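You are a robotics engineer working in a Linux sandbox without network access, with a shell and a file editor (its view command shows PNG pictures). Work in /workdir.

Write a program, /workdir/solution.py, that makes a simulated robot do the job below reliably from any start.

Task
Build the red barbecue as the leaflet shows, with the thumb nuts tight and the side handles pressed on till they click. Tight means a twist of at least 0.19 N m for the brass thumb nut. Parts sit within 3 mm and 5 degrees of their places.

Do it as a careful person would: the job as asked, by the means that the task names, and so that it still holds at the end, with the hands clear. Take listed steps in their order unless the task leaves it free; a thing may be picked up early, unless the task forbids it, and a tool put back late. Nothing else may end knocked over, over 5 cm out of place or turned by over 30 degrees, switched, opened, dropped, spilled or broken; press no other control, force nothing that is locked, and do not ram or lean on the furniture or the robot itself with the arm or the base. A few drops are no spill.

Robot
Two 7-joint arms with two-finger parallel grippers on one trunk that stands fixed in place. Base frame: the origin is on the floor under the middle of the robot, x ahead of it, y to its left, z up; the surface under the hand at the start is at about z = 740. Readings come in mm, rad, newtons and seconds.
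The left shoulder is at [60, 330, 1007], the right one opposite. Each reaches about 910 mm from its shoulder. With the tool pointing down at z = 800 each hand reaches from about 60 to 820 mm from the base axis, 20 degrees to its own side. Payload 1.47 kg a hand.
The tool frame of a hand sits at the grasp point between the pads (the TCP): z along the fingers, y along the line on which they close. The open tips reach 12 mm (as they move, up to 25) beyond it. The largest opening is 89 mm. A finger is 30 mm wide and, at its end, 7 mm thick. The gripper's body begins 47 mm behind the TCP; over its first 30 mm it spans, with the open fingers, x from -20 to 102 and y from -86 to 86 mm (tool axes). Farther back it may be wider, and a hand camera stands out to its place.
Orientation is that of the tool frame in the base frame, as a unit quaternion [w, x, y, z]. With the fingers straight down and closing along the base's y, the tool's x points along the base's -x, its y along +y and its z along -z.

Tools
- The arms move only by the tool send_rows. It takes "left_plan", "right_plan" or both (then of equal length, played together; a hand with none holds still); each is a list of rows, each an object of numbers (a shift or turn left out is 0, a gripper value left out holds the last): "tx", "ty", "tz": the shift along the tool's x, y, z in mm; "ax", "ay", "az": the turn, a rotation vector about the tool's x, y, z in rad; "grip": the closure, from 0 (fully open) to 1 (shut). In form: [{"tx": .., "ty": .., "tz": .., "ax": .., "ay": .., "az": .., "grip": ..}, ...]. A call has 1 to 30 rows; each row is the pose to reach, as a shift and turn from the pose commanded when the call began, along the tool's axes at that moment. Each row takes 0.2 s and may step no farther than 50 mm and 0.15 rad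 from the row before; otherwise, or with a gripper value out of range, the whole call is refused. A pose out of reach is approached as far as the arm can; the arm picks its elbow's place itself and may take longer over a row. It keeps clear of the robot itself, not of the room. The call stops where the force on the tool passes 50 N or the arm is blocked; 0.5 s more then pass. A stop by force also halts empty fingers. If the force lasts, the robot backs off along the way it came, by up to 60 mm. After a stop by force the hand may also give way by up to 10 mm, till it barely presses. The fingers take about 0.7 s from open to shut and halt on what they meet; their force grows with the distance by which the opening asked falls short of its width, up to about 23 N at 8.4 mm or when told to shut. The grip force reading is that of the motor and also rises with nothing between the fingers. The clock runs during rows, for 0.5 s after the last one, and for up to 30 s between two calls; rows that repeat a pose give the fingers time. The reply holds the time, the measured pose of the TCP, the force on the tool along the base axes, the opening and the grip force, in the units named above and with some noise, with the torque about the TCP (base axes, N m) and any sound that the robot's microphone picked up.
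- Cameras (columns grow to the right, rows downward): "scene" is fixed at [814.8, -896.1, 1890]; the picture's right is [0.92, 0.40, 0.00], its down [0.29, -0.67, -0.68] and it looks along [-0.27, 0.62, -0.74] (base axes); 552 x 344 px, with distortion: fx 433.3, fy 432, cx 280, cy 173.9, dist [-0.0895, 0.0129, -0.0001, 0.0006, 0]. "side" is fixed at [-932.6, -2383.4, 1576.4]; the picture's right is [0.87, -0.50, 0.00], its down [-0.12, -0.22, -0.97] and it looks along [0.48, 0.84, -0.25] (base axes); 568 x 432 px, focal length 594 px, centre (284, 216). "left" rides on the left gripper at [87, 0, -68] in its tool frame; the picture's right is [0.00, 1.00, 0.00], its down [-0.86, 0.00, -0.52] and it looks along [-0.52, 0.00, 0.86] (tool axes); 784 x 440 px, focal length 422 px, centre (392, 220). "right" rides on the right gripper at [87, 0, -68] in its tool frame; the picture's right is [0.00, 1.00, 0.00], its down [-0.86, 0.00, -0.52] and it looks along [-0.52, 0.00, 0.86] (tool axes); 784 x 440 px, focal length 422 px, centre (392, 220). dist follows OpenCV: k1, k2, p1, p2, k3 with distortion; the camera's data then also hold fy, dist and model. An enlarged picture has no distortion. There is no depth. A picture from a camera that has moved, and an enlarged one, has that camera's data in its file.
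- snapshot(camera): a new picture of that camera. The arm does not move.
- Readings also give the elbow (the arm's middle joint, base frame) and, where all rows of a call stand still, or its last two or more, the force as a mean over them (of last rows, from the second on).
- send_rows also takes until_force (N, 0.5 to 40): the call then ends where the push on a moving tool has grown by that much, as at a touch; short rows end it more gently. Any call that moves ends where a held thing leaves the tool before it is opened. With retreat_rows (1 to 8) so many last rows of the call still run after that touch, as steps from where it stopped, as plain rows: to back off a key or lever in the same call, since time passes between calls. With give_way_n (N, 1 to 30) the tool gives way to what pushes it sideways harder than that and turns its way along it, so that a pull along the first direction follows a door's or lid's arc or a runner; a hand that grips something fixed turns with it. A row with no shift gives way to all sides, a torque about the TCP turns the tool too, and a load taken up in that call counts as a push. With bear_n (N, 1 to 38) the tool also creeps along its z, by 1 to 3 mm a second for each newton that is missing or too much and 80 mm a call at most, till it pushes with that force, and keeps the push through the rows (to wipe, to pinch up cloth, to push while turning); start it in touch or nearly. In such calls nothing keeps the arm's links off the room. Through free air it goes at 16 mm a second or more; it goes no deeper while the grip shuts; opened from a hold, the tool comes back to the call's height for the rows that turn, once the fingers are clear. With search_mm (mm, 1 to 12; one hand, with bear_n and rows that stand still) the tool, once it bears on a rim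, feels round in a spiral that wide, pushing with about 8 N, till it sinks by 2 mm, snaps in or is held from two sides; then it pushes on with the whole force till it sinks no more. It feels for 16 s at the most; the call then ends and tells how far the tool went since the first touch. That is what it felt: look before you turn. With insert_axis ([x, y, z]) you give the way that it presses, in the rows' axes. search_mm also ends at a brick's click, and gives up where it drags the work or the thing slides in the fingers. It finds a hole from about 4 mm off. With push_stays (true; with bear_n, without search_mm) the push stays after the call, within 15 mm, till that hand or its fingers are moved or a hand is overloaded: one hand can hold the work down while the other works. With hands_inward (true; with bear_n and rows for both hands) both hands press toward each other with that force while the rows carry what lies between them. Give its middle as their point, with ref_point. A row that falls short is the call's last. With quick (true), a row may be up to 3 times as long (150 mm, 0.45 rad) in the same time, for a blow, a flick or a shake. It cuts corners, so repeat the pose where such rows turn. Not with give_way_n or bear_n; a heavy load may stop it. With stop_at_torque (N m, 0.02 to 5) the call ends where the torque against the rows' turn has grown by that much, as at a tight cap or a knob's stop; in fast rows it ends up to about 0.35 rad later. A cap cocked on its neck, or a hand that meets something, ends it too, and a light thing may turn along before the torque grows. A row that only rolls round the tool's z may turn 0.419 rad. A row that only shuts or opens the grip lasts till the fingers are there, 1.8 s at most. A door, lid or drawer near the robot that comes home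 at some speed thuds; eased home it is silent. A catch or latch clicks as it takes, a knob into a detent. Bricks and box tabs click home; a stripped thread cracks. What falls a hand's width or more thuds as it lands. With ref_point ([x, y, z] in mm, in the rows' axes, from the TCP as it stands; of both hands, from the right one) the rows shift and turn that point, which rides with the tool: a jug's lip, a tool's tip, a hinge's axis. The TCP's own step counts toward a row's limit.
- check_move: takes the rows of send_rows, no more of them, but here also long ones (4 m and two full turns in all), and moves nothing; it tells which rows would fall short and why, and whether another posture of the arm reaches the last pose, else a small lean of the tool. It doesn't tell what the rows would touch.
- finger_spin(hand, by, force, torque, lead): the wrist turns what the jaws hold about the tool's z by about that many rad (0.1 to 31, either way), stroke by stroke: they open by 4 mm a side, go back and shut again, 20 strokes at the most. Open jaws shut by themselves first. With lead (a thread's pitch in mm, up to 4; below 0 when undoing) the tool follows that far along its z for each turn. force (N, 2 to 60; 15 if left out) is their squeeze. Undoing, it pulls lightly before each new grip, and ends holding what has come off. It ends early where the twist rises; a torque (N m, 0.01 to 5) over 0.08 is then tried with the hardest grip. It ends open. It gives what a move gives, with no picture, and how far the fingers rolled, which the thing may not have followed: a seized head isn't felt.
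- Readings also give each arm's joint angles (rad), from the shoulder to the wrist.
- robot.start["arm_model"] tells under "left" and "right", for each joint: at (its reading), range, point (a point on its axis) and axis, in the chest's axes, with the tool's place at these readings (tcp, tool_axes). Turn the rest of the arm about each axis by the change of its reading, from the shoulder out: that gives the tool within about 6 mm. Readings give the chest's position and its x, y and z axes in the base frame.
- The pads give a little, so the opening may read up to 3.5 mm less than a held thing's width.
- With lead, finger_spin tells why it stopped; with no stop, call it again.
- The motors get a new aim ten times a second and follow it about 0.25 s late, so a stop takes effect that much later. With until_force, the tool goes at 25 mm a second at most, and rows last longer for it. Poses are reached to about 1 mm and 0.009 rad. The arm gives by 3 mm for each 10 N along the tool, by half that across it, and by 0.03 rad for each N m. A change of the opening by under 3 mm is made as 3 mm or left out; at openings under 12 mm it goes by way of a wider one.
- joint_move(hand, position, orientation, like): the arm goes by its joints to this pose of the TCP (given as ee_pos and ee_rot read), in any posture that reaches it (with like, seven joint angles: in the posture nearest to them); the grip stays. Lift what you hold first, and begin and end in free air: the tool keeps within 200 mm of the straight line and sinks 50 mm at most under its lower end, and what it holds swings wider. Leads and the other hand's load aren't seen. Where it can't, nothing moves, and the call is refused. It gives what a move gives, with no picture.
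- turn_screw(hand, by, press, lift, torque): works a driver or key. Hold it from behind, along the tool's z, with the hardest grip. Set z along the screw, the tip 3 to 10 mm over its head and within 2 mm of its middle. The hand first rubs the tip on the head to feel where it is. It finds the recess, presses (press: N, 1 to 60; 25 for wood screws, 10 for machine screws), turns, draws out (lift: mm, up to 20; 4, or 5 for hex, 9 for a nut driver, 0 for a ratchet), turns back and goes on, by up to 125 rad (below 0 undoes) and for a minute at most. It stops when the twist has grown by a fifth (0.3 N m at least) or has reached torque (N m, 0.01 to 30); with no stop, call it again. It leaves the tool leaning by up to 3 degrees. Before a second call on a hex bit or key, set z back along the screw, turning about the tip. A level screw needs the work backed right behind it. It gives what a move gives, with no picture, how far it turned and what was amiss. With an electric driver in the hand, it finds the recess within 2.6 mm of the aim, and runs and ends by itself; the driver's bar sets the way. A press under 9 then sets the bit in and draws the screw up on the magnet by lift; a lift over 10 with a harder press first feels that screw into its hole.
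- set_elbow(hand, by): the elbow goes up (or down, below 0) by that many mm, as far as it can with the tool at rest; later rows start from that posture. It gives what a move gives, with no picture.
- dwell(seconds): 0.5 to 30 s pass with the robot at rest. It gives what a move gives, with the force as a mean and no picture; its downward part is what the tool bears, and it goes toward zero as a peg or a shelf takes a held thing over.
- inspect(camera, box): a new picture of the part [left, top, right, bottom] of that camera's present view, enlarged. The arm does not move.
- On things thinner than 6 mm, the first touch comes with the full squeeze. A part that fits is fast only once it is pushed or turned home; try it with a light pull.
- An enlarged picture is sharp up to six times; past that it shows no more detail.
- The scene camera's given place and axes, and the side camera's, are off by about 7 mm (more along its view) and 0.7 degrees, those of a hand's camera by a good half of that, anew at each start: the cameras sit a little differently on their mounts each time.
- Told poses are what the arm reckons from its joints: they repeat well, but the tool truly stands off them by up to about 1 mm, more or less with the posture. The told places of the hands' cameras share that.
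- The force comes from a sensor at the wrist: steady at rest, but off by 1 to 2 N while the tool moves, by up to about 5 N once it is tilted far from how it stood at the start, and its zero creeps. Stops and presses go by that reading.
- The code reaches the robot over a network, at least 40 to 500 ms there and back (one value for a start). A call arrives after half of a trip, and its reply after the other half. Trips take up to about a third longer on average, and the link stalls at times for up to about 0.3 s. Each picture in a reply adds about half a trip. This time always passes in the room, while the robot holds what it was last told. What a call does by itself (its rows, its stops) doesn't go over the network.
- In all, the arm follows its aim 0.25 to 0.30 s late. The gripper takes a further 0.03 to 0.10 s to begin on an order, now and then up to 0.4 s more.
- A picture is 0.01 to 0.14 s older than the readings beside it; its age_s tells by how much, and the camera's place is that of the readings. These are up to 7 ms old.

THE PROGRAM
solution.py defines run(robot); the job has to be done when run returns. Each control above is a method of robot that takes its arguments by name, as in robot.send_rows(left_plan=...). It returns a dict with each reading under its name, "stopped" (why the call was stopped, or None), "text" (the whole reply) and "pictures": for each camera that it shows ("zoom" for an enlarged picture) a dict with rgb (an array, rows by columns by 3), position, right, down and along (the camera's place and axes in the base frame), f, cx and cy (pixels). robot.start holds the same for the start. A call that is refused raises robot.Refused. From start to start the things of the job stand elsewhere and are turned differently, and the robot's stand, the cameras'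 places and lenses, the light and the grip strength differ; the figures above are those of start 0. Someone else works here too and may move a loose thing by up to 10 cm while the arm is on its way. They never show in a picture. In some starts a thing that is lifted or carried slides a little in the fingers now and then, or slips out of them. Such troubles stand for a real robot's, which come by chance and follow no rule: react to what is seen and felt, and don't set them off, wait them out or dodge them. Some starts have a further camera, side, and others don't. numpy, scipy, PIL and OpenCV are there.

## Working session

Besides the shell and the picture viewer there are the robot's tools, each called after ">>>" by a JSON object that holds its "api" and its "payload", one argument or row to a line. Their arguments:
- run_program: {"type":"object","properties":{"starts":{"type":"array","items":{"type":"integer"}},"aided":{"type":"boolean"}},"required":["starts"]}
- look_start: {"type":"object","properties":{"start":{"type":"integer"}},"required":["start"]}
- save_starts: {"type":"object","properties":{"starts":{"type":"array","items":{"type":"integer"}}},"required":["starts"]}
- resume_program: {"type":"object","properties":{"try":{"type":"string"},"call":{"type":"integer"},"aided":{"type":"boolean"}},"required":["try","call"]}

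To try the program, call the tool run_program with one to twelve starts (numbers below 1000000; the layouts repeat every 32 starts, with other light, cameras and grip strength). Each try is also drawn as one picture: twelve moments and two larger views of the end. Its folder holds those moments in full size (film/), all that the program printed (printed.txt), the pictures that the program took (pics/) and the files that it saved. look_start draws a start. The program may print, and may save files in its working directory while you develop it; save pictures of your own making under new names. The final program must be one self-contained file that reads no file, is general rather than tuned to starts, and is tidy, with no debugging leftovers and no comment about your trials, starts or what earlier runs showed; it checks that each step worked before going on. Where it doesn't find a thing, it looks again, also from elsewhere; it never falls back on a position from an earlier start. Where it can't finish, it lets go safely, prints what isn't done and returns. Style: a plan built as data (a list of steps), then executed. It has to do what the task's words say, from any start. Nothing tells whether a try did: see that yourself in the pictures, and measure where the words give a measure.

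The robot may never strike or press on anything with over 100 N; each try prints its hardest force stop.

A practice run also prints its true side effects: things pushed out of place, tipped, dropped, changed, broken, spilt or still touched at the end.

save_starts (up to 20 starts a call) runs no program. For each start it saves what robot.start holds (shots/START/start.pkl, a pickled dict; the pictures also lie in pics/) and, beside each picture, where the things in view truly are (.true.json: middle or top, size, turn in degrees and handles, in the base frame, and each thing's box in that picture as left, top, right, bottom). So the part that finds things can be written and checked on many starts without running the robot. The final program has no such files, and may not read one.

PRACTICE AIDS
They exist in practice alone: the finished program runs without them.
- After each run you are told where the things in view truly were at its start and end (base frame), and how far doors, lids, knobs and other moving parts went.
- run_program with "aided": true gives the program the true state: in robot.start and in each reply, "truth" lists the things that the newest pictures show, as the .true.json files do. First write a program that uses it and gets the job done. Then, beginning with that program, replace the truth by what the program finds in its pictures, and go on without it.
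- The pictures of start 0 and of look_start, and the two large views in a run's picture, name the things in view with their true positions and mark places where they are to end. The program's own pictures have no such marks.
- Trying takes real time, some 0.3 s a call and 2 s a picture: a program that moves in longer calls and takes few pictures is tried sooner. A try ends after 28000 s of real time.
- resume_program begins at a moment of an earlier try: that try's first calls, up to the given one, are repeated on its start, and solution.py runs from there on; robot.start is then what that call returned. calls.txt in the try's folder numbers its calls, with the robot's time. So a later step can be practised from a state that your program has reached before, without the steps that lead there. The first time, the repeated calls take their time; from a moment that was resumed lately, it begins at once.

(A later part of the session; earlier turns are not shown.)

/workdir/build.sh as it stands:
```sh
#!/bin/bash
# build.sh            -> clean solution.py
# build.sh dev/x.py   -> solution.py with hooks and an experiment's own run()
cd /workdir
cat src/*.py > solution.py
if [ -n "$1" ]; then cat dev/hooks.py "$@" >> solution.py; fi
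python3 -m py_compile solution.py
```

```bash
cd /workdir && cat src/70_planner.py
```

```text
# ---------------------------------------------------------------------------------------------
# Choosing hands and holds
# ---------------------------------------------------------------------------------------------

PLAY = 6.0          # how much wider than a part the fingers open, at the least
MOST_COST = 7.0
STAND_BACK = flat(0, 0, -190)


@functools.cache
def holds_of(kind):
    """The costs and the tool poses, in the part's frame, of the ways to hold it; the cheapest first."""
    tip, holds = fingertip(kind.width), []
    pad = np.array([(x, 0, tip - z) for x in range(-15, 16) for z in range(43)])
    for heading, (rank, along) in itertools.product((0, np.pi)[:1 + (kind.turns == 1)], enumerate(kind.holds)):
        cost = 0.15 * rank + 0.05 * heading
        for lean in np.arange(-15, 16) * 0.1:
            tool = pointing_down((0, 0, 0), heading, lean)
            points = carry(tool, pad)
            lift = kind.sides[0] - points[:, 2].min()
            touch = points[points[:, 2] + lift <= kind.sides[1]].mean(0)
            holds.append((cost + 1.2 * abs(lean), flat(along - touch[0], 0, lift) @ tool))
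        for lean, share, side in itertools.product(np.arange(-31, 32) * 0.1, (0.25, 0.75), (0, -11, 11)):
            if not kind.turns or (abs(lean) < 1.2 and not rank):
                spot = (along, 0, np.interp(share, (0, 1), kind.sides))
                holds.append((cost + 1.5 + 0.4 * abs(lean) + 0.03 * abs(side),
                              pointing_down(spot, heading, lean) @ flat(side, 0, 4 - tip)))
    if kind is BURNER:
        holds += [(cost + 1.0 + abs(roll), rolled(kind, roll) @ hold) for cost, hold in holds[::5] if cost < 0.8
                  for roll in (-0.6, -0.3, 0.3, 0.6)]
    if kind is CUP:
        fingers, flange = gripper_model(round(kind.width), False), Thing(Model([rod(25.5, 22.5, 27.5)]), np.eye(4))
        holds += [(cost + 0.3, rolled(kind, np.pi) @ hold) for cost, hold in holds]
        holds = [(cost, hold) for cost, hold in holds if clearance(Thing(fingers, hold), [flange], 1) > 0]
    return sorted(holds, key=lambda hold: hold[0])


def rolled(kind, angle):
    """The turn of a part about its length."""
    return pose(kind.model.middle, (angle, 0, 0)) @ pose(-kind.model.middle)


@functools.cache
def passing_holds_of(kind):
    """The same for a part that lies on its side or its back; they leave room for the other hand."""
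    size, holds = kind.model.high - kind.model.low, []
    rolls = 12 if kind is BURNER else 4 if abs(size[2] - kind.width) < 2.5 else 2 if kind.turns else 1
    lengthwise = pose(kind.model.middle, (0, 0 if kind.turns else np.pi / 2, 0))
    for roll, skew, heading, lean, along, shallow in itertools.product(
            np.arange(rolls) * 2 * np.pi / rolls, (0, -0.13, 0.13)[:1 + 2 * (kind is TENT)], (0, np.pi), (0, 0.4, 0.8),
            (-45, -30, -15, 15, 30, 45), (0, 3, 13)[:2 + (kind is TENT)]):
        if abs(along) < size.max() / 2 - 10:
            depth = min(size[2], kind.width) / 2 - 2 - shallow - 15 * np.sin(lean)
            tool = pointing_down((along, 0, -depth), heading, lean) @ flat(0, 0, -fingertip(kind.width))
            holds.append((abs(along) / 50 + 1.2 * lean + shallow / 10,
                          lengthwise @ pose(turn=(roll + skew, 0, 0)) @ tool))
    return holds


@functools.cache
def presses_of(kind):
    """The costs and the tool poses, in the part's frame, that have the shut fingertips on the middle of its top."""
    top, presses = np.r_[kind.model.middle[:2], kind.model.high[2]], []
    for lean, heading in itertools.product((0, 0.25, -0.25, 0.5, -0.5, 0.75, 1.0), HEADINGS):
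        tool = pointing_down((0, 0, 0), heading, lean)
        corners = carry(tool, gripper_model(0, False).corners)
        presses.append((0.6 * abs(lean), pose(top - corners[corners[:, 2] < corners[:, 2].min() + 0.5].mean(0)) @ tool))
    return presses


@functools.cache
def spins(count):
    return np.array([flat(0, 0, 0, 2 * np.pi * index / count) for index in range(count)])


def alike(kind, place):
    """The poses in which a part looks the same as at this one."""
    return place @ spins(kind.turns or 24)


def nearest_alike(part, place):
    """The pose nearest to the part's own in which it looks the same as at this one."""
    turn = yaw_of(inverse(place) @ part.pose)
    return place @ flat(0, 0, 0, turn - wrap(turn, 2 * np.pi / part.kind.turns) if part.kind.turns else turn)


@dataclass
class Way:
    """How a hand moves a part from one pose to another."""
    cost: float
    part: Part = None
    hand: str = None
    hold: np.ndarray = None
    start: np.ndarray = None
    end: np.ndarray = None
    dragged: bool = False
    first: object = None    # the other hand's way, if that passes the part on


class Planner(Surveyor):
    """Works out which hand takes which part, and how."""

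    def __init__(self, robot):
        super().__init__(robot)
        self.misses = []        # the hands and tool poses with which the work on a part failed

    def way_up(self, tool, empty):
        """The shift for each mm that the tool rises from this pose.

        It backs out from under the firebox, and empty fingers keep to their own plane.
        """
        tips = carry(tool, (0, 0, 20))
        way = -tool[:3, 2] if tips[2] < TABLE_Z + 35 and self.over_firebox(tips, 20) else UP
        way = way - empty * (way @ tool[:3, 1]) * tool[:3, 1]
        return way / max(way[2], 0.4)

    def gap(self, part, tool, opening):
        """The room round the gripper on its way to this pose, up to 8 mm; shut, it comes from behind."""
        gripper, obstacles = Thing(gripper_model(round(opening), True), tool), self.obstacles(part)
        gap, way = 8.0, self.way_up(tool, True) if opening else -tool[:3, 2]
        for height in (0, 14, 40):
            gap = clearance(gripper.at(pose(height * way) @ tool), obstacles, gap) if gap > 0 else gap
        return gap

    def effort(self, hand, part, tool, opening, limit):
        """The cost of working on the part with the tool at this pose; inf if that can't be done within the limit."""
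        joints, strain = best_posture(hand, tool)
        misses = [np.dot(apart(tool, miss), (1, 50)) for who, miss in self.misses if who == hand]
        extra = crossing(hand, tool) + sum(1.2 * (off < 12) + 0.4 * (off < 100) for off in misses)
        if strain + extra >= limit:
            return np.inf
        above, strain_above = best_posture(hand, raised(tool, 90), joints, 0.1)
        limb_gap = self.limb_room(hand, joints, 15)
        if above is None or limb_gap < 3 or any(self.elbow_room(hand, *stance, [ASIDE[OTHER[hand]]]) < ELBOW_ROOM
                                                for stance in ((tool, joints), (raised(tool, 90), above))):
            return np.inf
        gap = self.gap(part, tool, opening)
        cramp = 0.02 * (8 - gap) ** 2 + 0.2 * (15 - limb_gap) if gap > 0.5 else np.inf
        return max(strain, strain_above) + cramp + extra

    def stance(self, hand, part, place, hold):
        """The least cost of holding the part at this place, and its pose for that."""
        kind = part.kind
        on_stud = kind is NUT and place[2, 3] > TABLE_Z + BURNER_SEAT and tilt_of(place) < 0.01
        places = alike(kind, place)[::12 if on_stud else 1]
        tools = places @ hold
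        lowest = (tools[:, 2, :3] @ gripper_model(round(kind.width), True).corners.T).min(1) + tools[:, 2, 3]
        handy = ((tools[:, 2, 2] < 0.1) & (np.abs(tools[:, 2, 1]) < 0.6) & (lowest > TABLE_Z + 0.8)
                 & (np.linalg.norm(tools[:, :3, 3] - WRIST_TO_TCP[2] * tools[:, :3, 2] - SHOULDER[hand], axis=1) < 730))
        best = (np.inf, None)
        for turned in sorted(places[handy], key=lambda turned: best_posture(hand, turned @ hold)[1]):
            cost = self.effort(hand, part, turned @ hold, kind.width + PLAY, best[0])
            best = (cost, turned) if cost < best[0] else best
        return best

    def best_way(self, parts, goal, memo, turners=(), limit=MOST_COST):
        """The cheapest way to move one of the parts, rather an early one, to the goal.

        If hands are named that are to turn it there, one of these takes it, with little lean.
        """
        def stance(part, place):
            key = (hand, id(part), id(hold), place.tobytes())
            if key not in memo:
                memo[key] = self.stance(hand, part, place, hold)
            return memo[key]

        best = Way(limit)
        for (cost, hold), hand in itertools.product(holds_of(parts[0].kind)[:7 if turners else None], turners or HANDS):
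            for rank, part in enumerate(parts):
                spent = cost + 0.4 * rank
                if spent < best.cost:
                    taking, start = stance(part, part.pose)
                    if spent + taking < best.cost:
                        setting, end = stance(part, goal)
                        if spent + taking + setting < best.cost:
                            best = Way(spent + taking + setting, part, hand, hold, start, end)
        return best

    def free_spots(self, part, tilt=0.0):
        """Poses on the table with room round them, those handy for both hands first."""
        spots = carry(self.table.pose, area((0, 0), TABLE.high[:2] - 60, 0, 25))
        spots = spots[~self.over_firebox(spots, 20)]
        far = np.max([np.linalg.norm(spots - SHOULDER[hand], axis=1) for hand in HANDS], axis=0)
        yaws = np.arange(4 if tilt else 1 + (part.kind.turns > 0)) * np.pi / 2
        attitude = pose(turn=(0, tilt, 0)) @ pose(-part.model.middle)
        taken, obstacles, room = [], self.obstacles(part), 45 if tilt else 22
        for spot in spots[np.argsort(far)]:
            if all(np.linalg.norm(spot - other) > 60 for other in taken):
                places = [on_table(part, flat(*spot, yaw) @ attitude) for yaw in yaws]
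                places = [place for place in places if all(
                    clearance(part.at(raised(place, height)), obstacles, room) >= room for height in (0, 40, 80))]
                taken += [spot] * bool(places)
                yield from places

    def halting_way(self, parts, goal, turners, halts, memo, limit):
        """The way to a halt from which the part can be taken on to the goal."""
        best = Way(limit)
        for part in parts:
            for halt in itertools.chain(halts, itertools.islice(self.free_spots(part), 8)):
                first = self.best_way([part], halt, memo, limit=best.cost - 1.2)
                if first.part:
                    start, part.pose = part.pose, halt
                    first.cost += 1.2 + self.best_way([part], goal, memo, turners, best.cost - 1.2 - first.cost).cost
                    part.pose = start
                    best = first if first.cost < best.cost - 0.01 else best
        return best

    def slides_of(self, part):
        """The lengths and the ends of the straight ways over the table that are free for a part, the shortest first."""
        obstacles, slides = self.obstacles(part), []
        for heading in np.arange(24) * np.pi / 12 + yaw_of(self.table.pose):
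            for length in np.arange(15, 260, 15):
                moved = part.at(pose((length * np.cos(heading), length * np.sin(heading), 0)) @ part.pose)
                if not over_table(self.table, moved.middle(), 35) or clearance(moved, obstacles, 4) < 4:
                    break
                slides.append((length, moved.pose))
        return sorted(slides, key=lambda slide: slide[0])

    def dragging_way(self, part):
        """The way to drag a part, with the fingertips on its top, to where it is easy to take.

        On a heat tent they go behind the ridge.
        """
        def ease(place, limit):
            costs = [cost + self.stance(hand, part, place, hold)[0] for cost, hold in plain for hand in HANDS]
            return min([limit] + costs)

        plain = [(cost, hold) for cost, hold in holds_of(part.kind) if cost < 1][::9]
        best = Way(ease(part.pose, MOST_COST) - 1.0)
        for length, end in self.slides_of(part):
            spent = length / 120 + (ease(end, best.cost) if length / 120 < best.cost else 0)
            across = (part.kind is TENT) * (inverse(part.pose) @ end)[1, 3] / length
            behind = flat(0, -10 * across, -4.2 * abs(across))
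            for (cost, press), hand in itertools.product(presses_of(part.kind), HANDS):
                press, worst, limit = behind @ press, 0, (best.cost - spent) * 3 - cost
                for share in np.linspace(0, 1, length // 40 + 2):
                    if worst < limit:
                        worst = max(worst, self.effort(hand, part, between(part.pose, end, share) @ press, 0, limit))
                if worst < limit:
                    best = Way(spent + (cost + worst) / 3, part, hand, press, part.pose, end, True)
        return best

    def righting_way(self, part, limit):
        """The way to turn a round part so far that it falls from its head on its side, or from its side on its foot."""
        best, memo, start = Way(limit), {}, part.pose
        for halt in itertools.islice(self.free_spots(part, 1.83 if tilt_of(start) > 2.2 else 0.26), 32):
            way = self.best_way([part], halt, memo, limit=min(best.cost, MOST_COST))
            if way.part and tilt_of(start) > 2.2:
                part.pose = on_table(part, halt @ pose(turn=(0, np.pi / 2 - 1.83, 0)))
                way.cost += self.righting_way(part, best.cost - way.cost).cost
                part.pose = start
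            best = way if way.part and way.cost < best.cost - 0.01 else best
            if best.part and best.cost < (8 if tilt_of(start) > 2.2 else 4):
                break
        return best

    def meeting(self, part, holds):
        """The cost and the part's pose of the easiest meeting of the two hands with these holds."""
        def cost_at(place, limit):
            cost, stances = 0, {}
            for hand, back in itertools.product(HANDS, (False, True)):
                tool = place @ holds[hand] @ (STAND_BACK if back else np.eye(4))
                joints, strain = best_posture(hand, tool) if tool[2, 2] < 0.3 else (None, np.inf)
                cost, stances[hand, back] = cost + (strain + crossing(hand, tool)) / 2, (hand, tool, joints)
                if cost >= limit or self.room(hand, tool, joints, 45) < 45:
                    return np.inf
            pairs = [[limb_points(hand, stances[hand, False][2]) for hand in HANDS]]
            pairs += [[self.arm_points(*stances[hand, hand == backed]) for hand in HANDS] for backed in HANDS]
            return cost if min(cdist(*pair).min() for pair in pairs) > 2 * LIMB_RADIUS + ELBOW_ROOM else np.inf

        grippers = [Thing(gripper_model(round(part.kind.width + 2 * PLAY), True), hold) for hold in holds.values()]
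        best = (np.inf, None)
        if all(clearance(one.at(one.pose @ flat(0, 0, -back)), [other], 5) >= 5
               for one, other in (grippers, grippers[::-1]) for back in (0, 20, 40)):
            for turn, y in itertools.product(Rotation.random(200, random_state=0).as_rotvec(), (0, -130, 130)):
                place = pose((450, y, TABLE_Z + 270), turn) @ pose(-part.model.middle)
                best = min(best, (cost_at(place, best[0]), place), key=lambda option: option[0])
        return best

    def passing_way(self, part, goal):
        """The way to the goal, or else to the table, for a part that one hand has to pass to the other."""
        def options(hand, holds, place):
            found = ((cost, hold, *self.stance(hand, part, place, hold)) for cost, hold in holds)
            return [(cost + more, hold, at) for cost, hold, more, at in found if at is not None]

        plain = [(cost, hold) for cost, hold in holds_of(part.kind) if cost < 1.5][::3]
        picks = {hand: options(hand, passing_holds_of(part.kind), part.pose) for hand in HANDS}
        for end in itertools.chain([goal], itertools.islice(self.free_spots(part), 2 * (part.kind is not POST))):
            ways = [Way(cost + more, part, OTHER[giver], spin @ hold, None, at @ inverse(spin),
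                        first=Way(cost, part, giver, pick, start))
                    for giver in HANDS if picks[giver] for more, hold, at in options(OTHER[giver], plain, end)
                    for cost, pick, start in picks[giver] for spin in spins(part.kind.turns or 4)]
            for way in sorted(ways, key=lambda way: way.cost)[:400]:
                cost, way.first.end = self.meeting(part, {way.hand: way.hold, way.first.hand: way.first.hold})
                if cost < 3:
                    return way
        return Way(np.inf)

    def next_way(self, parts, goal, turners, halts):
        """The way to the goal, or else one that makes that easier."""
        memo = {}
        best = self.best_way(parts, goal, memo, turners)
        if best.cost > 2.0 and parts[0].kind is not POST:
            way = self.halting_way(parts, goal, turners, halts, memo, best.cost)
            best = way if way.part else best
        for part in parts:
            lying = part.pose[2, 3] < TABLE_Z + 3 and tilt_of(part.pose) < 0.1
            if lying and best.cost > 3.5 and not best.dragged:
                way = self.dragging_way(part)
                best = way if way.part else best
            if not best.part and tilt_of(part.pose) > 0.2:
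                tumbles = part.kind in (NUT, CUP)
                best = self.righting_way(part, 2 * MOST_COST) if tumbles else self.passing_way(part, goal)
        if not best.part:
            raise Trouble(f"no hand can take a {parts[0].kind.name} to its place")
        return best
```

```bash
cd /workdir && cat src/80_fitter.py
```

```text
# ---------------------------------------------------------------------------------------------
# Taking and setting parts
# ---------------------------------------------------------------------------------------------

TOLERANCE = 2.8


def misfit(part, seat, standoff=0.0):
    """How far the part is from its seat, or from the stretch of this length above it; a turn counts too."""
    seat = nearest_alike(part, seat)
    ends = np.array([part.model.low, part.model.high]) * (part.kind.turns > 0, 0, 0)
    shifts = carry(part.pose, ends) - carry(seat, ends)
    shifts[:, 2] = (shifts[:, 2] - shifts[:, 2].clip(0, standoff)) * min(1, 12 / part.kind.lead)
    return max(np.linalg.norm(shifts, axis=1).max(), 35 * apart(part.pose, seat)[1])


def hover_height(part, place):
    """How high over its seat a part is clear of the firebox."""
    return max(TABLE_Z + FIREBOX.high[2] + 20 - place[2, 3], part.kind.lead + 20)


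class Handler(Planner):
    """Moves parts."""

    def __init__(self, robot):
        super().__init__(robot)
        self.part = None        # the part that is being worked on
        self.source = None      # where a part was last taken from
        self.lookout = None     # the watching hand's pose, what it has to see, and its view before the part came

    def load(self, hand):
        """The part in the hand, with its pose brought up to date."""
        part, in_hand = self.held[hand]
        part.pose = self.tool(hand) @ in_hand
        return part

    def tool_for(self, hand, place, height=0.0):
        """The tool pose that has the part in the hand so high over this place."""
        return raised(place, height) @ inverse(self.held[hand][1])

    def go(self, hand, *waypoints, **options):
        stop = self.move(hand, *waypoints, **options)
        if stop:
            raise Trouble(f"the {hand} hand was stopped: {stop}")

    def over(self, part, tool, height):
        """The tool pose, drawn back until the fingertips are so high over the part."""
        tips = carry(tool, gripper_model(round(part.kind.width), False).corners)
        return pose(self.way_up(tool, True) * (part.probes()[:, 2].max() - tips[:, 2].min() + height)) @ tool

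    def measure(self, part, views, doubt, frame):
        """Finds where exactly a part is."""
        seen = locate(part, views, self.things(part), *doubt, frame)
        if not seen.convinces():
            raise Trouble(f"the {part.kind.name} isn't where it should be")
        part.pose = seen.pose

    def hover(self, hand, part, hold, opening):
        """Goes to above a hold on a resting part and measures the part; the hold counts as a miss for now."""
        self.misses.append((hand, part.pose @ hold))
        self.grip(hand, opening)
        self.travel(hand, self.over(part, part.pose @ hold, 30 + 0.5 * max(part.radius() - 60, 0)), part.pose @ hold)
        self.measure(part, [self.snap(hand)], LYING, pose(part.middle()))
        self.misses[-1] = (hand, part.pose @ hold)

    def take(self, way):
        hand, part, kind = way.hand, way.part, way.part.kind
        part.pose = way.start
        self.hover(hand, part, way.hold, kind.width + PLAY + 4)
        tool, self.source = part.pose @ way.hold, part.pose
        if self.gap(part, tool, kind.width + PLAY + 4) < 1:
            self.grip(hand, kind.width + PLAY)
        self.go(hand, self.over(part, tool, 10))
        if self.move(hand, tool, step=4.0, until_force=6):
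            if apart(self.tool(hand), tool)[0] > 3:
                raise Trouble(f"the fingers met something on their way round the {kind.name}")
            self.go(hand, raised(self.aim[hand], 1.5))
        self.grip(hand, 0)
        if not self.grips(hand, kind):
            raise Trouble(f"the fingers didn't close on the {kind.name}")
        self.held[hand] = (part, inverse(self.aim[hand]) @ part.pose)
        if not self.lift(hand):
            raise Trouble(f"the {kind.name} doesn't come up")
        self.misses.pop()

    def lift(self, hand):
        """Lifts the part in the hand, or lets go of it if it is held back; tells whether it came up."""
        kind, way = self.load(hand).kind, self.way_up(self.aim[hand], False)
        height = max(kind.lead + 5, 20 + 15 * np.linalg.norm(way[:2]))
        stop = self.move(hand, pose(height * way) @ self.aim[hand], step=5.0, until_force=18 if kind is GRATE else 10)
        if stop and stop != "out of reach" and self.grips(hand, kind):
            self.let_go(hand)
        return hand in self.held and self.grips(hand, kind)

    def hand_over(self, way):
        """Has one hand pick a part up as it lies, and the other take it from there."""
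        giver, hand, part = way.first.hand, way.hand, way.part
        self.take(way.first)
        self.travel(giver, self.tool_for(giver, way.first.end), self.tool_for(giver, way.first.end))
        self.grip(hand, part.kind.width + 2 * PLAY)
        tool = self.load(giver).pose @ way.hold
        if not self.follow(hand, tool @ STAND_BACK, tool, True):
            raise Trouble(f"the {hand} arm has no clear way to the other")
        self.go(hand, tool @ flat(0, 0, -45))
        seen = locate(part, [self.snap(hand)], [], *PASSED, part.pose @ pose(part.model.middle))
        if not (seen.convinces() and self.grips(giver, part.kind)):
            self.go(hand, tool @ STAND_BACK)
            raise Trouble(f"the {part.kind.name} isn't held out as it should be")
        self.held[giver], tool = (part, inverse(self.tool(giver)) @ seen.pose), seen.pose @ way.hold
        if not self.move(hand, tool @ flat(0, 0, -30), tool, step=4.0, until_force=6):
            self.grip(hand, 0)
        passed = self.grips(hand, part.kind)
        if passed:
            self.held[hand] = (part, inverse(self.aim[hand]) @ seen.pose)
            self.let_go(giver)
        self.go(giver if passed else hand, self.aim[giver if passed else hand] @ STAND_BACK, step=20.0)
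        if not passed:
            raise Trouble(f"the fingers didn't close on the {part.kind.name}")

    def grips(self, hand, kind):
        return -4.5 < self.opening(hand) - kind.width < 2

    def let_go(self, hand):
        part = self.load(hand)
        self.grip(hand, part.kind.width + PLAY)
        del self.held[hand]

    def rise_from(self, hand, part):
        stop = self.move(hand, self.over(part, self.aim[hand], 30), step=10.0)
        if stop and stop != "out of reach":
            raise Trouble(f"the {hand} hand was stopped: {stop}")

    def touch_top(self, hand, part, press):
        """Sets the shut fingertips on a part's top."""
        self.hover(hand, part, press @ flat(0, 0, -40), 0)
        tool = part.pose @ press
        self.misses[-1] = (hand, tool)
        self.go(hand, tool @ flat(0, 0, -40), tool @ flat(0, 0, -8), step=5.0, until_force=8)
        if not self.move(hand, tool @ flat(0, 0, 12), step=1.2, until_force=4):
            raise Trouble(f"the fingertips didn't meet the {part.kind.name}")

    def leave_top(self, hand):
        clear = raised(self.aim[hand], 14)
        self.go(hand, clear, clear @ flat(0, 0, -30), step=10.0)

    def drag(self, way):
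        """Slides a part over the table."""
        self.touch_top(way.hand, way.part, way.hold)
        pressing, slide = raised(self.aim[way.hand], -3.5), way.end @ inverse(way.start)
        self.go(way.hand, pressing, slide @ pressing, step=6.0)
        self.leave_top(way.hand)
        way.part.pose = slide @ way.part.pose

    def put_down(self, hand, place):
        """Sets the part in the hand on the table."""
        part = self.held[hand][0]
        self.travel(hand, self.tool_for(hand, place, 30), self.tool_for(hand, place))
        if not self.move(hand, self.tool_for(hand, place, -40), step=2.5, until_force=4):
            raise Trouble(f"the {part.kind.name} didn't come to rest on the table")
        self.let_go(hand)
        self.rise_from(hand, part)
        part.pose, part.rough = on_table(part, part.pose), tilt_of(part.pose) > 0.1

    def post_lookout(self, way):
        """Takes the other hand to where its camera will tell most about the part at the end of the way."""
        hand, other, tool = way.hand, OTHER[way.hand], way.end @ way.hold
        part, blockers = way.part.at(way.end), self.things(way.part)
        gripper = Thing(gripper_model(round(way.part.kind.width), True), tool)
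        frame, hover = pose(part.middle()), hover_height(way.part, way.end)
        lever = np.array([1, 1, 1, part.radius(), part.radius(), part.radius() * (way.part.kind.turns > 0) + 1e-3])

        def knowledge(sight):
            points, tangents = visible_edges(part, sight, blockers, 60)
            if not len(points):
                return 0.0
            motion = sight.motion(points, tangents, frame)[2] / sight.scale(points) / lever
            return motion.T @ motion

        fingers = Thing(gripper_model(round(way.part.kind.width), False), tool)
        known = knowledge(Sight(tool @ CAMERA_IN_TOOL, [fingers])) + 0.1 * np.eye(6)

        def fault(sight):
            seen = knowledge(Sight(sight.camera, [sight.grippers[0], gripper]))
            doubt = np.sqrt(np.diag(np.linalg.inv(known + seen))[:6 if way.part.kind.turns else 5].sum())
            return 3 * doubt + np.linalg.norm(sight.camera[:3, 3] - frame[:3, 3]) / 500

        self.lookout = None
        for aside in (0, 120 * SIDE[other]):
            stance, _ = self.viewpoint(other, part.middle() + (0, aside, hover / 3), (300 + part.radius() / 2, 480),
                                       fault, other_poses=[tool, raised(tool, hover), raised(tool, hover + 50)])
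            if stance is not None:
                self.travel(other, stance)
                zone = surroundings(np.vstack([part.probes(), part.probes() + UP * hover]), 40)
                self.lookout = (stance, zone, self.snap(other, zone))
                return

    def watch(self, hand):
        """Pictures of the work at the firebox, from this hand and from the lookout."""
        views = [self.snap(hand)]
        if self.lookout and self.follow(OTHER[hand], self.lookout[0]):
            views.append(self.snap(OTHER[hand], self.lookout[1]))
        if not self.register(views, True):
            raise Trouble("the firebox isn't where it was")
        for view in views[1:]:
            view.before = self.lookout[2]
        return views

    def measure_load(self, hand, doubt):
        part = self.load(hand)
        if not self.grips(hand, part.kind):
            raise Trouble(f"the {part.kind.name} isn't in the fingers any more")
        self.measure(part, self.watch(hand), doubt, self.tool(hand) @ flat(0, 0, 15))
        self.held[hand] = (part, inverse(self.tool(hand)) @ part.pose)

    def height_over(self, hand, place):
        return (self.load(hand).middle() - self.load(hand).at(place).middle())[2]

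    def push(self, hand, force, rows, **options):
        """Bears straight down with this force."""
        self.send(hand, [self.aim[hand]] * rows, bear_n=force, insert_axis=(-self.aim[hand][2, :3]).tolist(), **options)

    def present(self, hand, place):
        """Holds the part over a place and measures it there; twice if it has slid so that it has to be turned."""
        part, height = self.load(hand), hover_height(self.load(hand), place)
        for _ in range(2):
            self.travel(hand, self.tool_for(hand, place, height), self.tool_for(hand, place))
            self.measure_load(hand, IN_HAND)
            if best_posture(hand, self.tool_for(hand, place, height))[0] is not None:
                return
            place = self.stance(hand, part, place, inverse(self.held[hand][1]))[1]
            if place is None:
                return

    def seat(self, hand, seat, standoff):
        """Lines the part in the hand up by sight, and lowers it to at most the standoff over a seat in the firebox."""
        part = self.load(hand)
        self.misses.append((hand, self.tool_for(hand, self.firebox.pose @ seat)))
        self.present(hand, self.firebox.pose @ seat)
        for attempt in range(4):
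            place = nearest_alike(part, self.firebox.pose @ seat)
            if self.gap(part, self.tool_for(hand, place), part.kind.width) < -1.5:
                break
            entry = part.kind.lead + 4
            self.go(hand, self.tool_for(hand, place, max(self.height_over(hand, place), entry)), step=10.0)
            if not self.move(hand, self.tool_for(hand, place, entry), step=5.0, until_force=8):
                self.move(hand, self.tool_for(hand, place, -8), step=1.2, until_force=7)
            if attempt and standoff + 1.5 < self.height_over(hand, place) < entry:
                self.push(hand, 9.0, 2, search_mm=3)
            self.measure_load(hand, SETTLED)
            if misfit(part, self.firebox.pose @ seat, standoff) < TOLERANCE:
                self.misses.pop()
                return
            rise = max(entry - self.height_over(hand, place), 5)
            self.go(hand, raised(self.aim[hand], rise), step=4.0, until_force=18)
        raise Trouble(f"the {part.kind.name} doesn't go into its seat")


# ---------------------------------------------------------------------------------------------
# Fastening parts
# ---------------------------------------------------------------------------------------------

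NUT_TORQUE = 0.2
NUT_OPENING = 29.0
STROKE = 0.3                # to either side; with the following, that keeps the fingers clear of brackets and burner
STROKE_TIPS = (-6, 0, 67)   # where the middle of the fingertips is, from the point on the table under the stud
BRISK, SLOW = 5, 12         # the rows that a stroke takes


def stroke(axis, heading, lean, rows):
    """The tool poses of a stroke that turns a nut about this axis on the table."""
    tips = STROKE_TIPS + 15 * np.sin(lean) * UP
    tool = pointing_down(tips, heading, lean * np.cos(heading)) @ flat(0, 0, -fingertip(NUT.width))
    return [axis @ flat(0, 0, 0, angle) @ tool for angle in np.linspace(STROKE, -STROKE, rows + 1)]


def least_lean(hand, axis):
    """How far the hand has to lean to reach a nut on this axis."""
    for lean in np.arange(7) * 0.05:
        if all(best_posture(hand, tool)[1] < 0.8 for tool in stroke(axis, 0.0, lean, 2)):
            return lean
    return np.inf


class Fastener(Handler):
    """Turns the nuts and presses the handles."""

    def stud_under(self, place):
        return flat(*place[:2, 3], TABLE_Z, yaw_of(self.firebox.pose))

    def turners(self, place):
        """The hands that can best turn a nut at this place."""
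        leans = {hand: [least_lean(hand, raised(self.stud_under(place), rise)) for rise in (0, 60)] for hand in HANDS}
        return tuple(hand for hand in HANDS if leans[hand] <= min(leans.values()))

    def start_thread(self, hand):
        """Turns the nut in the hand into its thread, until it holds against a light pull."""
        axis = self.stud_under(self.load(hand).pose)
        pressing = raised(self.aim[hand], -1.2)

        def turned(angle):
            return axis @ flat(0, 0, 0, angle) @ inverse(axis) @ pressing

        for angle in (0.2, 0.3, 0.3):
            self.go(hand, turned(angle), turned(-angle), step=2.0, turn=0.1)
            if self.move(hand, raised(turned(-angle), 6), step=0.6, until_force=3):
                return
            self.go(hand, raised(turned(angle), 6))
        raise Trouble("the thumb nut doesn't take the thread")

    def stroke_poses(self, hand, axis, rows):
        return stroke(axis, 0.0 if self.aim[hand][:3, 0] @ axis[:3, 0] > 0 else np.pi, least_lean(hand, axis), rows)

    def strokes(self, hand, axis, rows, count, **options):
        """Turns the nut on this axis with so many strokes; tells whether its twist stopped them."""
        forth = self.stroke_poses(hand, axis, rows)
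        if not np.allclose(self.aim[hand], forth[0]):
            self.go(hand, forth[0], step=4.0)
        openings = np.repeat([0, NUT_OPENING] * count, len(forth))
        stop = self.send(hand, (forth + forth[::-1]) * count, openings, **options)
        if stop:
            self.grip(hand, NUT_OPENING)
        if stop and "torque" not in stop:
            raise Trouble(f"turning the nut was stopped: {stop}")
        return bool(stop)

    def screw(self, hand, part):
        """Runs the nut between the open fingers down its stud and tightens it."""
        axis = self.stud_under(part.pose)
        for _ in range(60):
            if (self.strokes(hand, axis, BRISK, 2, stop_at_torque=NUT_TORQUE)
                    and self.strokes(hand, axis, SLOW, 1, stop_at_torque=NUT_TORQUE)):
                self.strokes(hand, axis, BRISK, 2)
                self.go(hand, self.stroke_poses(hand, axis, 2)[1])
                part.fastened = True
                return
        raise Trouble("the nut doesn't come tight")

    def reach_round(self, part):
        """Puts the open fingers of a hand round a nut on its stud; tells which hand."""
        axis, hand = self.stud_under(part.pose), self.turners(part.pose)[0]
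        tool = stroke(axis, 0.0, least_lean(hand, axis), 2)[1]
        self.travel(hand, self.over(part, tool, 30), tool)
        self.grip(hand, NUT_OPENING)
        self.go(hand, tool, step=4.0, until_force=6)
        return hand

    def click(self, hand, part, forces):
        """Pushes the part down with these forces in turn until it clicks."""
        for force in forces:
            if not part.fastened:
                self.push(hand, force, 6)
                part.fastened = "snap" in self.heard or "click" in self.heard

    def press(self, part):
        """Presses a part home that rests on its pegs."""
        _, hand, press = min(((cost + self.effort(hand, part, part.pose @ press, 0, MOST_COST), hand, press)
                              for cost, press in presses_of(part.kind) for hand in HANDS), key=lambda choice: choice[0])
        self.touch_top(hand, part, press)
        self.click(hand, part, (20.0, 34.0))
        part.fastened = True
        self.leave_top(hand)
        return hand
```

```bash
cd /workdir && cat src/85_plan.py; cat dev/x_run.py; cat dev/hooks.py
```

```text
# ---------------------------------------------------------------------------------------------
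# The plan
# ---------------------------------------------------------------------------------------------

@dataclass(eq=False)
class Step:
    """A part, its seat in the firebox's frame, and how it is fastened there."""
    name: str
    kind: Kind
    seat: np.ndarray
    fastening: str = None


def row(kind, names, x, ys, z, yaw=0.0, fastening=None):
    return [Step(f"{name} {kind.name}".strip(), kind, flat(x, y, z, yaw), fastening) for name, y in zip(names, ys)]


THREE = ("left", "middle", "right")
PLAN = [
    *row(BURNER, THREE, STUD_X, BAYS, BURNER_SEAT),
    *row(NUT, THREE, STUD_X, BAYS, BURNER_SEAT + TAB, fastening="screw"),
    *row(CHANNEL, HANDS, 12, (59, -59), 58.8, np.pi / 2),
    *row(TENT, THREE, 0, BAYS, 81),
    *row(GRATE, THREE[::-1], 0, BAYS[::-1], 104.8),
    *row(HANDLE, HANDS, 0, (209, -209), 79, fastening="click"),
    *row(CUP, [""], -102, [-212], 47),
    *row(POST, HANDS, 112, (192, -192), 75),
    *row(RACK, [""], 112, [0], 183, np.pi / 2),
]
MOST_TRIES = 16
STANDOFF = {None: 0.0, "screw": 8.0, "click": 3.0}      # how high over its seat a part rests before it is fastened


class Builder(Fastener):
    """Carries out the plan."""

    def choose_way(self, step, parts):
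        """The next way for one of these parts; one that has fallen into the firebox comes first."""
        for self.part in parts:
            if self.part.rough and not self.confirm(self.part):
                raise Trouble(f"the {step.kind.name} isn't where it was")
        goal = self.firebox.pose @ step.seat
        halts = [self.firebox.pose @ later.seat for later in self.open_steps()[1:]
                 if later.kind is step.kind and not later.fastening]
        fallen = [part for part in parts if self.in_firebox(part)]
        way = self.next_way(fallen or sorted(parts, key=lambda part: -part.middle()[1] * step.seat[1, 3]), goal,
                            self.turners(goal) if step.fastening == "screw" else (), halts)
        self.part = way.part
        return way

    def mount(self, step, way):
        """Moves a part to a seat and fastens it, or else to where that is easier."""
        hand, part, seat = way.hand, way.part, inverse(self.firebox.pose) @ way.end
        if way.dragged:
            self.drag(way)
            return
        if way.first:
            self.hand_over(way)
        if seat[2, 3] > 30:
            self.post_lookout(way)
        if not way.first:
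            self.take(way)
        if seat[2, 3] <= 30:
            self.put_down(hand, way.end)
            return
        self.heard, part.fastened = "", False
        self.seat(hand, seat, STANDOFF[step.fastening])
        if step.fastening == "screw":
            self.start_thread(hand)
        if step.fastening == "click":
            self.click(hand, part, (16.0, 26.0))
        self.let_go(hand)
        if step.fastening == "screw":
            self.screw(hand, part)
        self.rise_from(hand, part)
        self.check_seated(hand, part, seat, 0.0 if part.fastened else STANDOFF[step.fastening])

    def fasten(self, step, part):
        """Fastens a part that is loose in its seat."""
        if step.fastening == "click":
            hand = self.press(part)
        else:
            hand = self.reach_round(part)
            self.screw(hand, part)
            self.rise_from(hand, part)
        self.check_seated(hand, part, step.seat, 0.0)

    def check_seated(self, hand, part, seat, standoff):
        """Looks whether the part sits in the seat: from where the hands are and, in doubt, from all sides."""
        for closely in (False, True):
            part.pose = raised(nearest_alike(part, self.firebox.pose @ seat), standoff / 2)
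            with contextlib.suppress(Trouble):
                views = self.look_round(part, 3) if closely else self.watch(hand)
                self.measure(part, views, SEATED, part.pose @ pose(part.model.middle))
                if misfit(part, self.firebox.pose @ seat, standoff) < TOLERANCE:
                    return
        raise Trouble(f"the {part.kind.name} doesn't sit in its seat")

    def advance(self, step):
        """Does the next thing that the step needs; it is done once a part has been seen fast in its seat."""
        parts = [part for part in self.parts if part.kind is step.kind and not part.step]
        seat, standoff = self.firebox.pose @ step.seat, STANDOFF[step.fastening]
        seated = [part for part in parts if misfit(part, seat, standoff) < TOLERANCE]
        self.lookout = None
        self.part = (seated or parts or [Part(step.kind.model, self.firebox.pose, step.kind)])[0]
        if not parts:
            raise Trouble(f"no {step.kind.name} is to be seen")
        if not seated:
            self.mount(step, self.choose_way(step, parts))
        elif step.fastening and not self.part.fastened:
            self.fasten(step, self.part)
        else:
            self.part.step, self.misses = step, []

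    def open_steps(self):
        return [step for step in PLAN if not any(part.step is step for part in self.parts)]

    def resting_place(self, hand):
        """A pose in which the hand can leave its part: on a free spot or where it came from, level if it can be."""
        part, in_hand = self.held[hand]
        spots = [itertools.islice(self.free_spots(part, tilt), 20) for tilt in (0, 0.3, -0.3)]
        spots.insert(0 if part.kind is POST else 1, [self.source])
        for spot in itertools.chain(*spots):
            place = self.stance(hand, part, raised(spot, 6), inverse(in_hand))[1]
            if place is not None:
                return place
        raise Trouble(f"there is no room to put the {part.kind.name} down")

    def free_hands(self):
        """Puts down what the hands hold, and lifts them clear."""
        for hand, (part, _) in list(self.held.items()):
            if self.grips(hand, part.kind) and self.lift(hand):
                self.put_down(hand, self.resting_place(hand))
            elif hand in self.held:
                self.load(hand)
                del self.held[hand]
        for hand in HANDS:
            if self.room(hand, self.aim[hand], self.joints(hand), ROOM) < ROOM or self.aim[hand][2, 3] < TABLE_Z + 150:
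                self.grip(hand, self.opening(hand) + PLAY)
                self.move(hand, pose(60 * self.way_up(self.aim[hand], True)) @ self.aim[hand], step=5.0, until_force=18)

    def recover(self):
        self.free_hands()
        self.look_again(self.part)

    def persist(self, action, *arguments):
        """Does something and, after any trouble, gets ready to go on."""
        try:
            action(*arguments)
        except Trouble as trouble:
            print(f"Trying again, because {trouble}.")
            for _ in range(2):
                with contextlib.suppress(Trouble):
                    return self.recover()
            self.recover()

    def build(self):
        try:
            self.survey()
        except Trouble as trouble:
            print(f"Looking round again, because {trouble}.")
            self.survey()
        tries = collections.Counter()
        while self.open_steps():
            step = self.open_steps()[0]
            tries[step] += 1
            if tries[step] > MOST_TRIES:
                raise Trouble(f"the {step.name} wasn't fitted in {MOST_TRIES} tries")
            self.persist(self.advance, step)

    def withdraw(self):
        """Leaves the hands empty and clear; a part that can't be carried to a free spot is set straight down."""
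        with contextlib.suppress(Trouble):
            self.free_hands()
        for hand, (part, _) in list(self.held.items()):
            with contextlib.suppress(Trouble):
                self.move(hand, raised(self.aim[hand], TABLE_Z - self.aim[hand][2, 3]), step=5.0, until_force=5)
                self.let_go(hand)
                self.rise_from(hand, part)
        with contextlib.suppress(Trouble):
            self.go_home()


def run(robot):
    builder = Builder(robot)
    try:
        builder.build()
    except Trouble as trouble:
        print(f"Stopping, because {trouble}.")
    builder.withdraw()
    undone = [step.name for step in builder.open_steps()]
    print(f"Not done: {', '.join(undone)}." if undone else "The barbecue is built.")

_CFG = {}; exec(open('/workdir/tmp/cfg.py').read(), _CFG)
_survey, _advance, _recover, _withdraw, _run = Builder.survey, Builder.advance, Builder.recover, Builder.withdraw, run
def survey(b):
    S = resumed(b)
    if S is None: _survey(b)
    _QUIET[0] = False
    for k in _CFG['skip'](start_number()): _SKIP.add(PLAN[k])
    exec(open('/workdir/tmp/pre.txt').read(), {**globals(), 'b': b})
    if S and S.get('note', '').startswith('TROUBLE'): b.recover()
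_SKIP = set(); _open = Builder.open_steps
def advance(b, step):
    if not any(p.kind is step.kind and not p.step and _misfit(p, b.firebox.pose @ step.seat) < TOLERANCE and (p.fastened or not step.fastening) for p in b.parts): checkpoint(b, f'STEP {PLAN.index(step)} {step.name}')
    try: _advance(b, step)
    except Trouble as e: checkpoint(b, f'TROUBLE {e}'); raise
def recover(b):
    try: _recover(b)
    except Trouble as e: say('TROUBLE IN RECOVERY', e); raise
def withdraw(b):
    if b.table: checkpoint(b, 'END')
    _withdraw(b); save_state(b)
Builder.survey, Builder.advance, Builder.recover, Builder.withdraw = survey, advance, recover, withdraw
Builder.open_steps = lambda b: [s for s in _open(b) if s not in _SKIP]
def print(*a): say('PRINT', *a)
def run(robot):
    try: _run(robot)
    except Exception: say(traceback.format_exc())
    import resource; say('memory', resource.getrusage(0).ru_maxrss // 1024)


# ---- development hooks (never part of the final program) ----
import pickle, time, os, json, traceback
np.set_printoptions(suppress=True, linewidth=200, precision=2)
_LOG = open('dev.txt', 'w'); _T0 = time.time(); _N = [0]; _VIEWS = []; _FITS = []; _QUIET = [True]; _LIVE = collections.deque(maxlen=4); _TRACE = []
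import builtins
def say(*a): builtins.print(f'[{_N[0]}]', *a, file=_LOG, flush=True)
def tw(M): return twist_of(M) * [1, 1, 1, 1e3, 1e3, 1e3]
_call = Arms.call
def _logged_call(self, control, **k):
    try: r = _call(self, control, **k)
    except Trouble as e: say('REFUSED', e); raise
    _N[0] += 1
    _TRACE.append((_N[0], control, {a: b for a, b in k.items() if not a.endswith('_plan')}, {a: b for a, b in r.items() if a != 'pictures'}))
    extra = ' / '.join(l for l in r['text'].split('\n') if not l.startswith(('left_', 'right_', 'chest', 'time', 'left joints', 'right joints', 'stopped in row')))[:400]
    stop = str(r.get('stopped')).split('; the commanded')[0]
    if (r.get('stopped') and 'changed by as much' not in stop) or control not in ('send_rows', 'snapshot', 'inspect', 'joint_move') or 'bear_n' in k or any(w in r['text'] for w in ('reach', 'sound', 'heard', 'click', 'thud')):
        say(control, 'stopped:', stop, '|', extra, *[('T', r[h + '_ft_torque'], self.force(h), self.opening(h)) for h in HANDS if 'stop_at_torque' in k and h + '_plan' in k], *[(h, self.force(h).round(1), self.tool(h)[2, 3]) for h in HANDS if 'bear_n' in k and h + '_plan' in k])
    return r
Arms.call = _logged_call
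_snap = Bench.snap
def _logged_snap(self, hand, zoom_on=None):
    v = _snap(self, hand, zoom_on); v.n = _N[0]; v.zoom = zoom_on is not None; _LIVE.append(v)
    _VIEWS.append(dict(n=v.n, hand=hand, zoom=v.zoom, opening=self.opening(hand), tool=self.tool(hand), other=(self.tool(OTHER[hand]), self.opening(OTHER[hand])), told=v.told, focal=v.focal, centre=v.centre)); return v
Bench.snap = _logged_snap
_travel = Bench.travel
def _logged_travel(self, hand, goal, work=None):
    _travel(self, hand, goal, work)
    _QUIET[0] or say('travel', hand, goal[:3, 3].round(), 'err', np.round(apart(goal, self.tool(hand)), 3), 'q', self.joints(hand).round(1))
Bench.travel = _logged_travel
def part_list(b): return [(p.kind.name, p.pose, PLAN.index(p.step) if p.step else None) for p in b.parts]
def save_state(b, **more):
    pickle.dump(dict(views=_VIEWS, fits=_FITS, confirms=_CONF, trace=_TRACE, mounts=b.mounts, firebox=b.firebox and b.firebox.pose, table=b.table and b.table.pose, leaflet=b.leaflet and b.leaflet.pose, board=b.board and b.board.pose, parts=part_list(b), **more), open('state.pkl', 'wb'))
def start_number(): return int(os.getcwd().split('start')[-1])
KBN = {k.name: k for k in KINDS}
def restore(b, S):
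    b.mounts = S['mounts']; b.firebox = Thing(FIREBOX, S['firebox']); b.table = Thing(TABLE, S['table']); b.leaflet = Thing(LEAFLET, S['leaflet']); b.board = S['board'] is not None and Thing(BOARD, S['board']) or None
    b.parts = [Part(KBN[n].model, T, KBN[n], None if m is None else PLAN[m], f or m is not None) for (n, T, m), f in zip(S['parts'], S.get('fastened', [False] * 99))]; b.aim = S['aim']
    b.held = {h: (b.parts[i], T) for h, (i, T) in S.get('held', {}).items()}; b.source = S.get('source'); b.misses = [m for m in S.get('misses', []) if isinstance(m, tuple)]
    for p in b.parts: p.rough = p.kind is NUT and not p.step and not b.in_firebox(p)
    if S.get('part'):
        i, n, T = S['part']; b.part = b.parts[i] if i is not None else Part(KBN[n].model, T, KBN[n])
_CK = {}
def checkpoint(b, note):
    _CK[_N[0]] = dict(n=_N[0], note=note, time=b.state['time'], aim=dict(b.aim), mounts=b.mounts, firebox=b.firebox.pose, table=b.table.pose, leaflet=b.leaflet.pose, board=b.board and b.board.pose, parts=part_list(b),
                      held={h: (b.parts.index(p), T) for h, (p, T) in b.held.items()}, fastened=[p.fastened for p in b.parts], source=b.source, misses=list(b.misses),
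                      part=b.part and (b.parts.index(b.part) if b.part in b.parts else None, b.part.kind.name, b.part.pose))
    pickle.dump(_CK, open('ck.pkl', 'wb')); say('===', note, 't %.0f cpu %.0f real %.0f' % (b.state['time'], time.process_time(), time.time() - _T0)); save_state(b)
def resumed(b):
    """the checkpoint named in tmp/resume.txt (run folder, key), if this is a resumed try"""
    if b.state['time'] < 1: return None
    run, k = open('/workdir/tmp/resume.txt').read().split(); S = pickle.load(open(f'/workdir/runs/{run}/ck.pkl', 'rb'))[int(k)]
    restore(b, S); _N[0] = S['n']; say('resumed', run, k, S['time'], b.state['time']); return S
def wrap_method(cls, name, after):
    old = getattr(cls, name)
    def new(self, *a, **k):
        r = old(self, *a, **k); after(self, r, *a, **k); return r
    setattr(cls, name, new)
def F(b, hand): return 'F', b.force(hand).round(1), 'w', b.opening(hand)
def name_of(thing): return getattr(getattr(thing, 'kind', None), 'name', 'firebox' if thing.model is FIREBOX or len(thing.model.solids) >= len(FIREBOX.solids) else '-')
_locate = locate
def locate(thing, views, blockers, spread, bounds, frame):
    r = _locate(thing, views, blockers, spread, bounds, frame)
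    say('   loc', name_of(thing), [v.n for v in views], '%.2f/%.2f' % (r.match, r.weakest), 'moved', tw(inverse(frame) @ r.pose @ inverse(thing.pose) @ frame).round(1))
    _FITS.append(dict(ns=[v.n for v in views], cams=[v.camera for v in views], kind=[k.name for k in KINDS if k.model is thing.model], before=[v.before and v.before.n for v in views], start=thing.pose, pose=r.pose, frame=frame, doubt=(spread, bounds),
                      blockers=[(name_of(t), t.pose) for t in blockers if name_of(t) != '-']))
    return r
_fit_nut = fit_nut
def fit_nut(*a):
    r = _fit_nut(*a); say('   fit_nut %.2f/%.2f' % (r.match, r.weakest), r.pose[:3, 3].round(1), 'tilt %.2f' % tilt_of(r.pose)); return r
_misfit = misfit
def misfit(part, seat, standoff=0.0):
    r = _misfit(part, seat, standoff); say('   misfit %.1f' % r, tw(inverse(nearest_alike(part, seat)) @ part.pose).round(1)); return r
def way_text(b, r):
    if r.first: return f'PASS {r.first.hand}->{r.hand} cost {r.cost:.2f} from {r.first.start[:3, 3].round()} meet {r.first.end[:3, 3].round()} to {r.end[:3, 3].round()}'
    direct = r.end[2, 3] > TABLE_Z + 30
    return f"{r.hand} cost {r.cost:.2f} lean {np.arcsin((r.start @ r.hold)[2, 0]):.2f} from {r.start[:3, 3].round()} tilt {tilt_of(r.start):.2f} to {r.end[:3, 3].round()} " + ('DRAG' if r.dragged else 'direct' if direct else 'HALT')
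wrap_method(Planner, 'next_way', lambda b, r, *a: say('WAY', way_text(b, r)))
_confirm = Surveyor.confirm; _CONF = []
def confirm(b, part):
    n0, start, t0 = _N[0], part.pose, time.process_time(); known = [(p.kind.name, p.pose) for p in b.parts if p is not part]
    r = _confirm(b, part)
    views = [v for v in _LIVE if v.n > n0]
    _CONF.append(dict(kind=part.kind.name, start=start, pose=part.pose, ok=r, ns=[v.n for v in views], cams=[v.camera for v in views], known=known, firebox=b.firebox.pose))
    say('CONFIRM', part.kind.name, r, [v.n for v in views], 'from', Thing(part.model, start).middle().round(), 'to', part.middle().round(), 'tilt %.2f' % tilt_of(part.pose), 'cpu %.0f' % (time.process_time() - t0)); return r
Surveyor.confirm = confirm
_faw = fit_any_way_up
def fit_any_way_up(*a):
    r = _faw(*a); say('   any way up %.2f/%.2f' % (r.match, r.weakest), 'tilt %.2f' % tilt_of(r.pose)); return r
wrap_method(Surveyor, 'look_again', lambda b, r, part: say('LOOKED AGAIN', part.kind.name, 'missing', [(k.name, b.missing(k)) for k in KINDS if b.missing(k)], 'cpu %.0f' % time.process_time()))
wrap_method(Handler, 'take', lambda b, r, way: say('took', *F(b, way.hand)))
wrap_method(Fastener, 'screw', lambda b, r, hand, *a: say('screwed', *F(b, hand), 't', b.state['time']))
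wrap_method(Fastener, 'start_thread', lambda b, r, hand, *a: say('thread', r, *F(b, hand), b.tool(hand)[2, 3]))
wrap_method(Surveyor, 'find_parts', lambda b, r, *a: say('missing', [(k.name, b.missing(k)) for k in KINDS if b.missing(k)]))
_review = Surveyor.review
def review(b, views):
    before = list(b.parts); _review(b, views); say('review lost', [(p.kind.name, p.middle().round()) for p in before if p not in b.parts])
Surveyor.review = review
```

```bash
cd /workdir && ./build.sh && cp -r src tmp/src_042 && wc -l solution.py && tail -5 solution.py && df -h /workdir | tail -1 && du -sh runs
```

```text
2568 solution.py
    except Trouble as trouble:
        print(f"Stopping, because {trouble}.")
    builder.withdraw()
    undone = [step.name for step in builder.open_steps()]
    print(f"Not done: {', '.join(undone)}." if undone else "The barbecue is built.")
/dev/vda        252G  9.0G   73G  11% /
7.2G	runs
```

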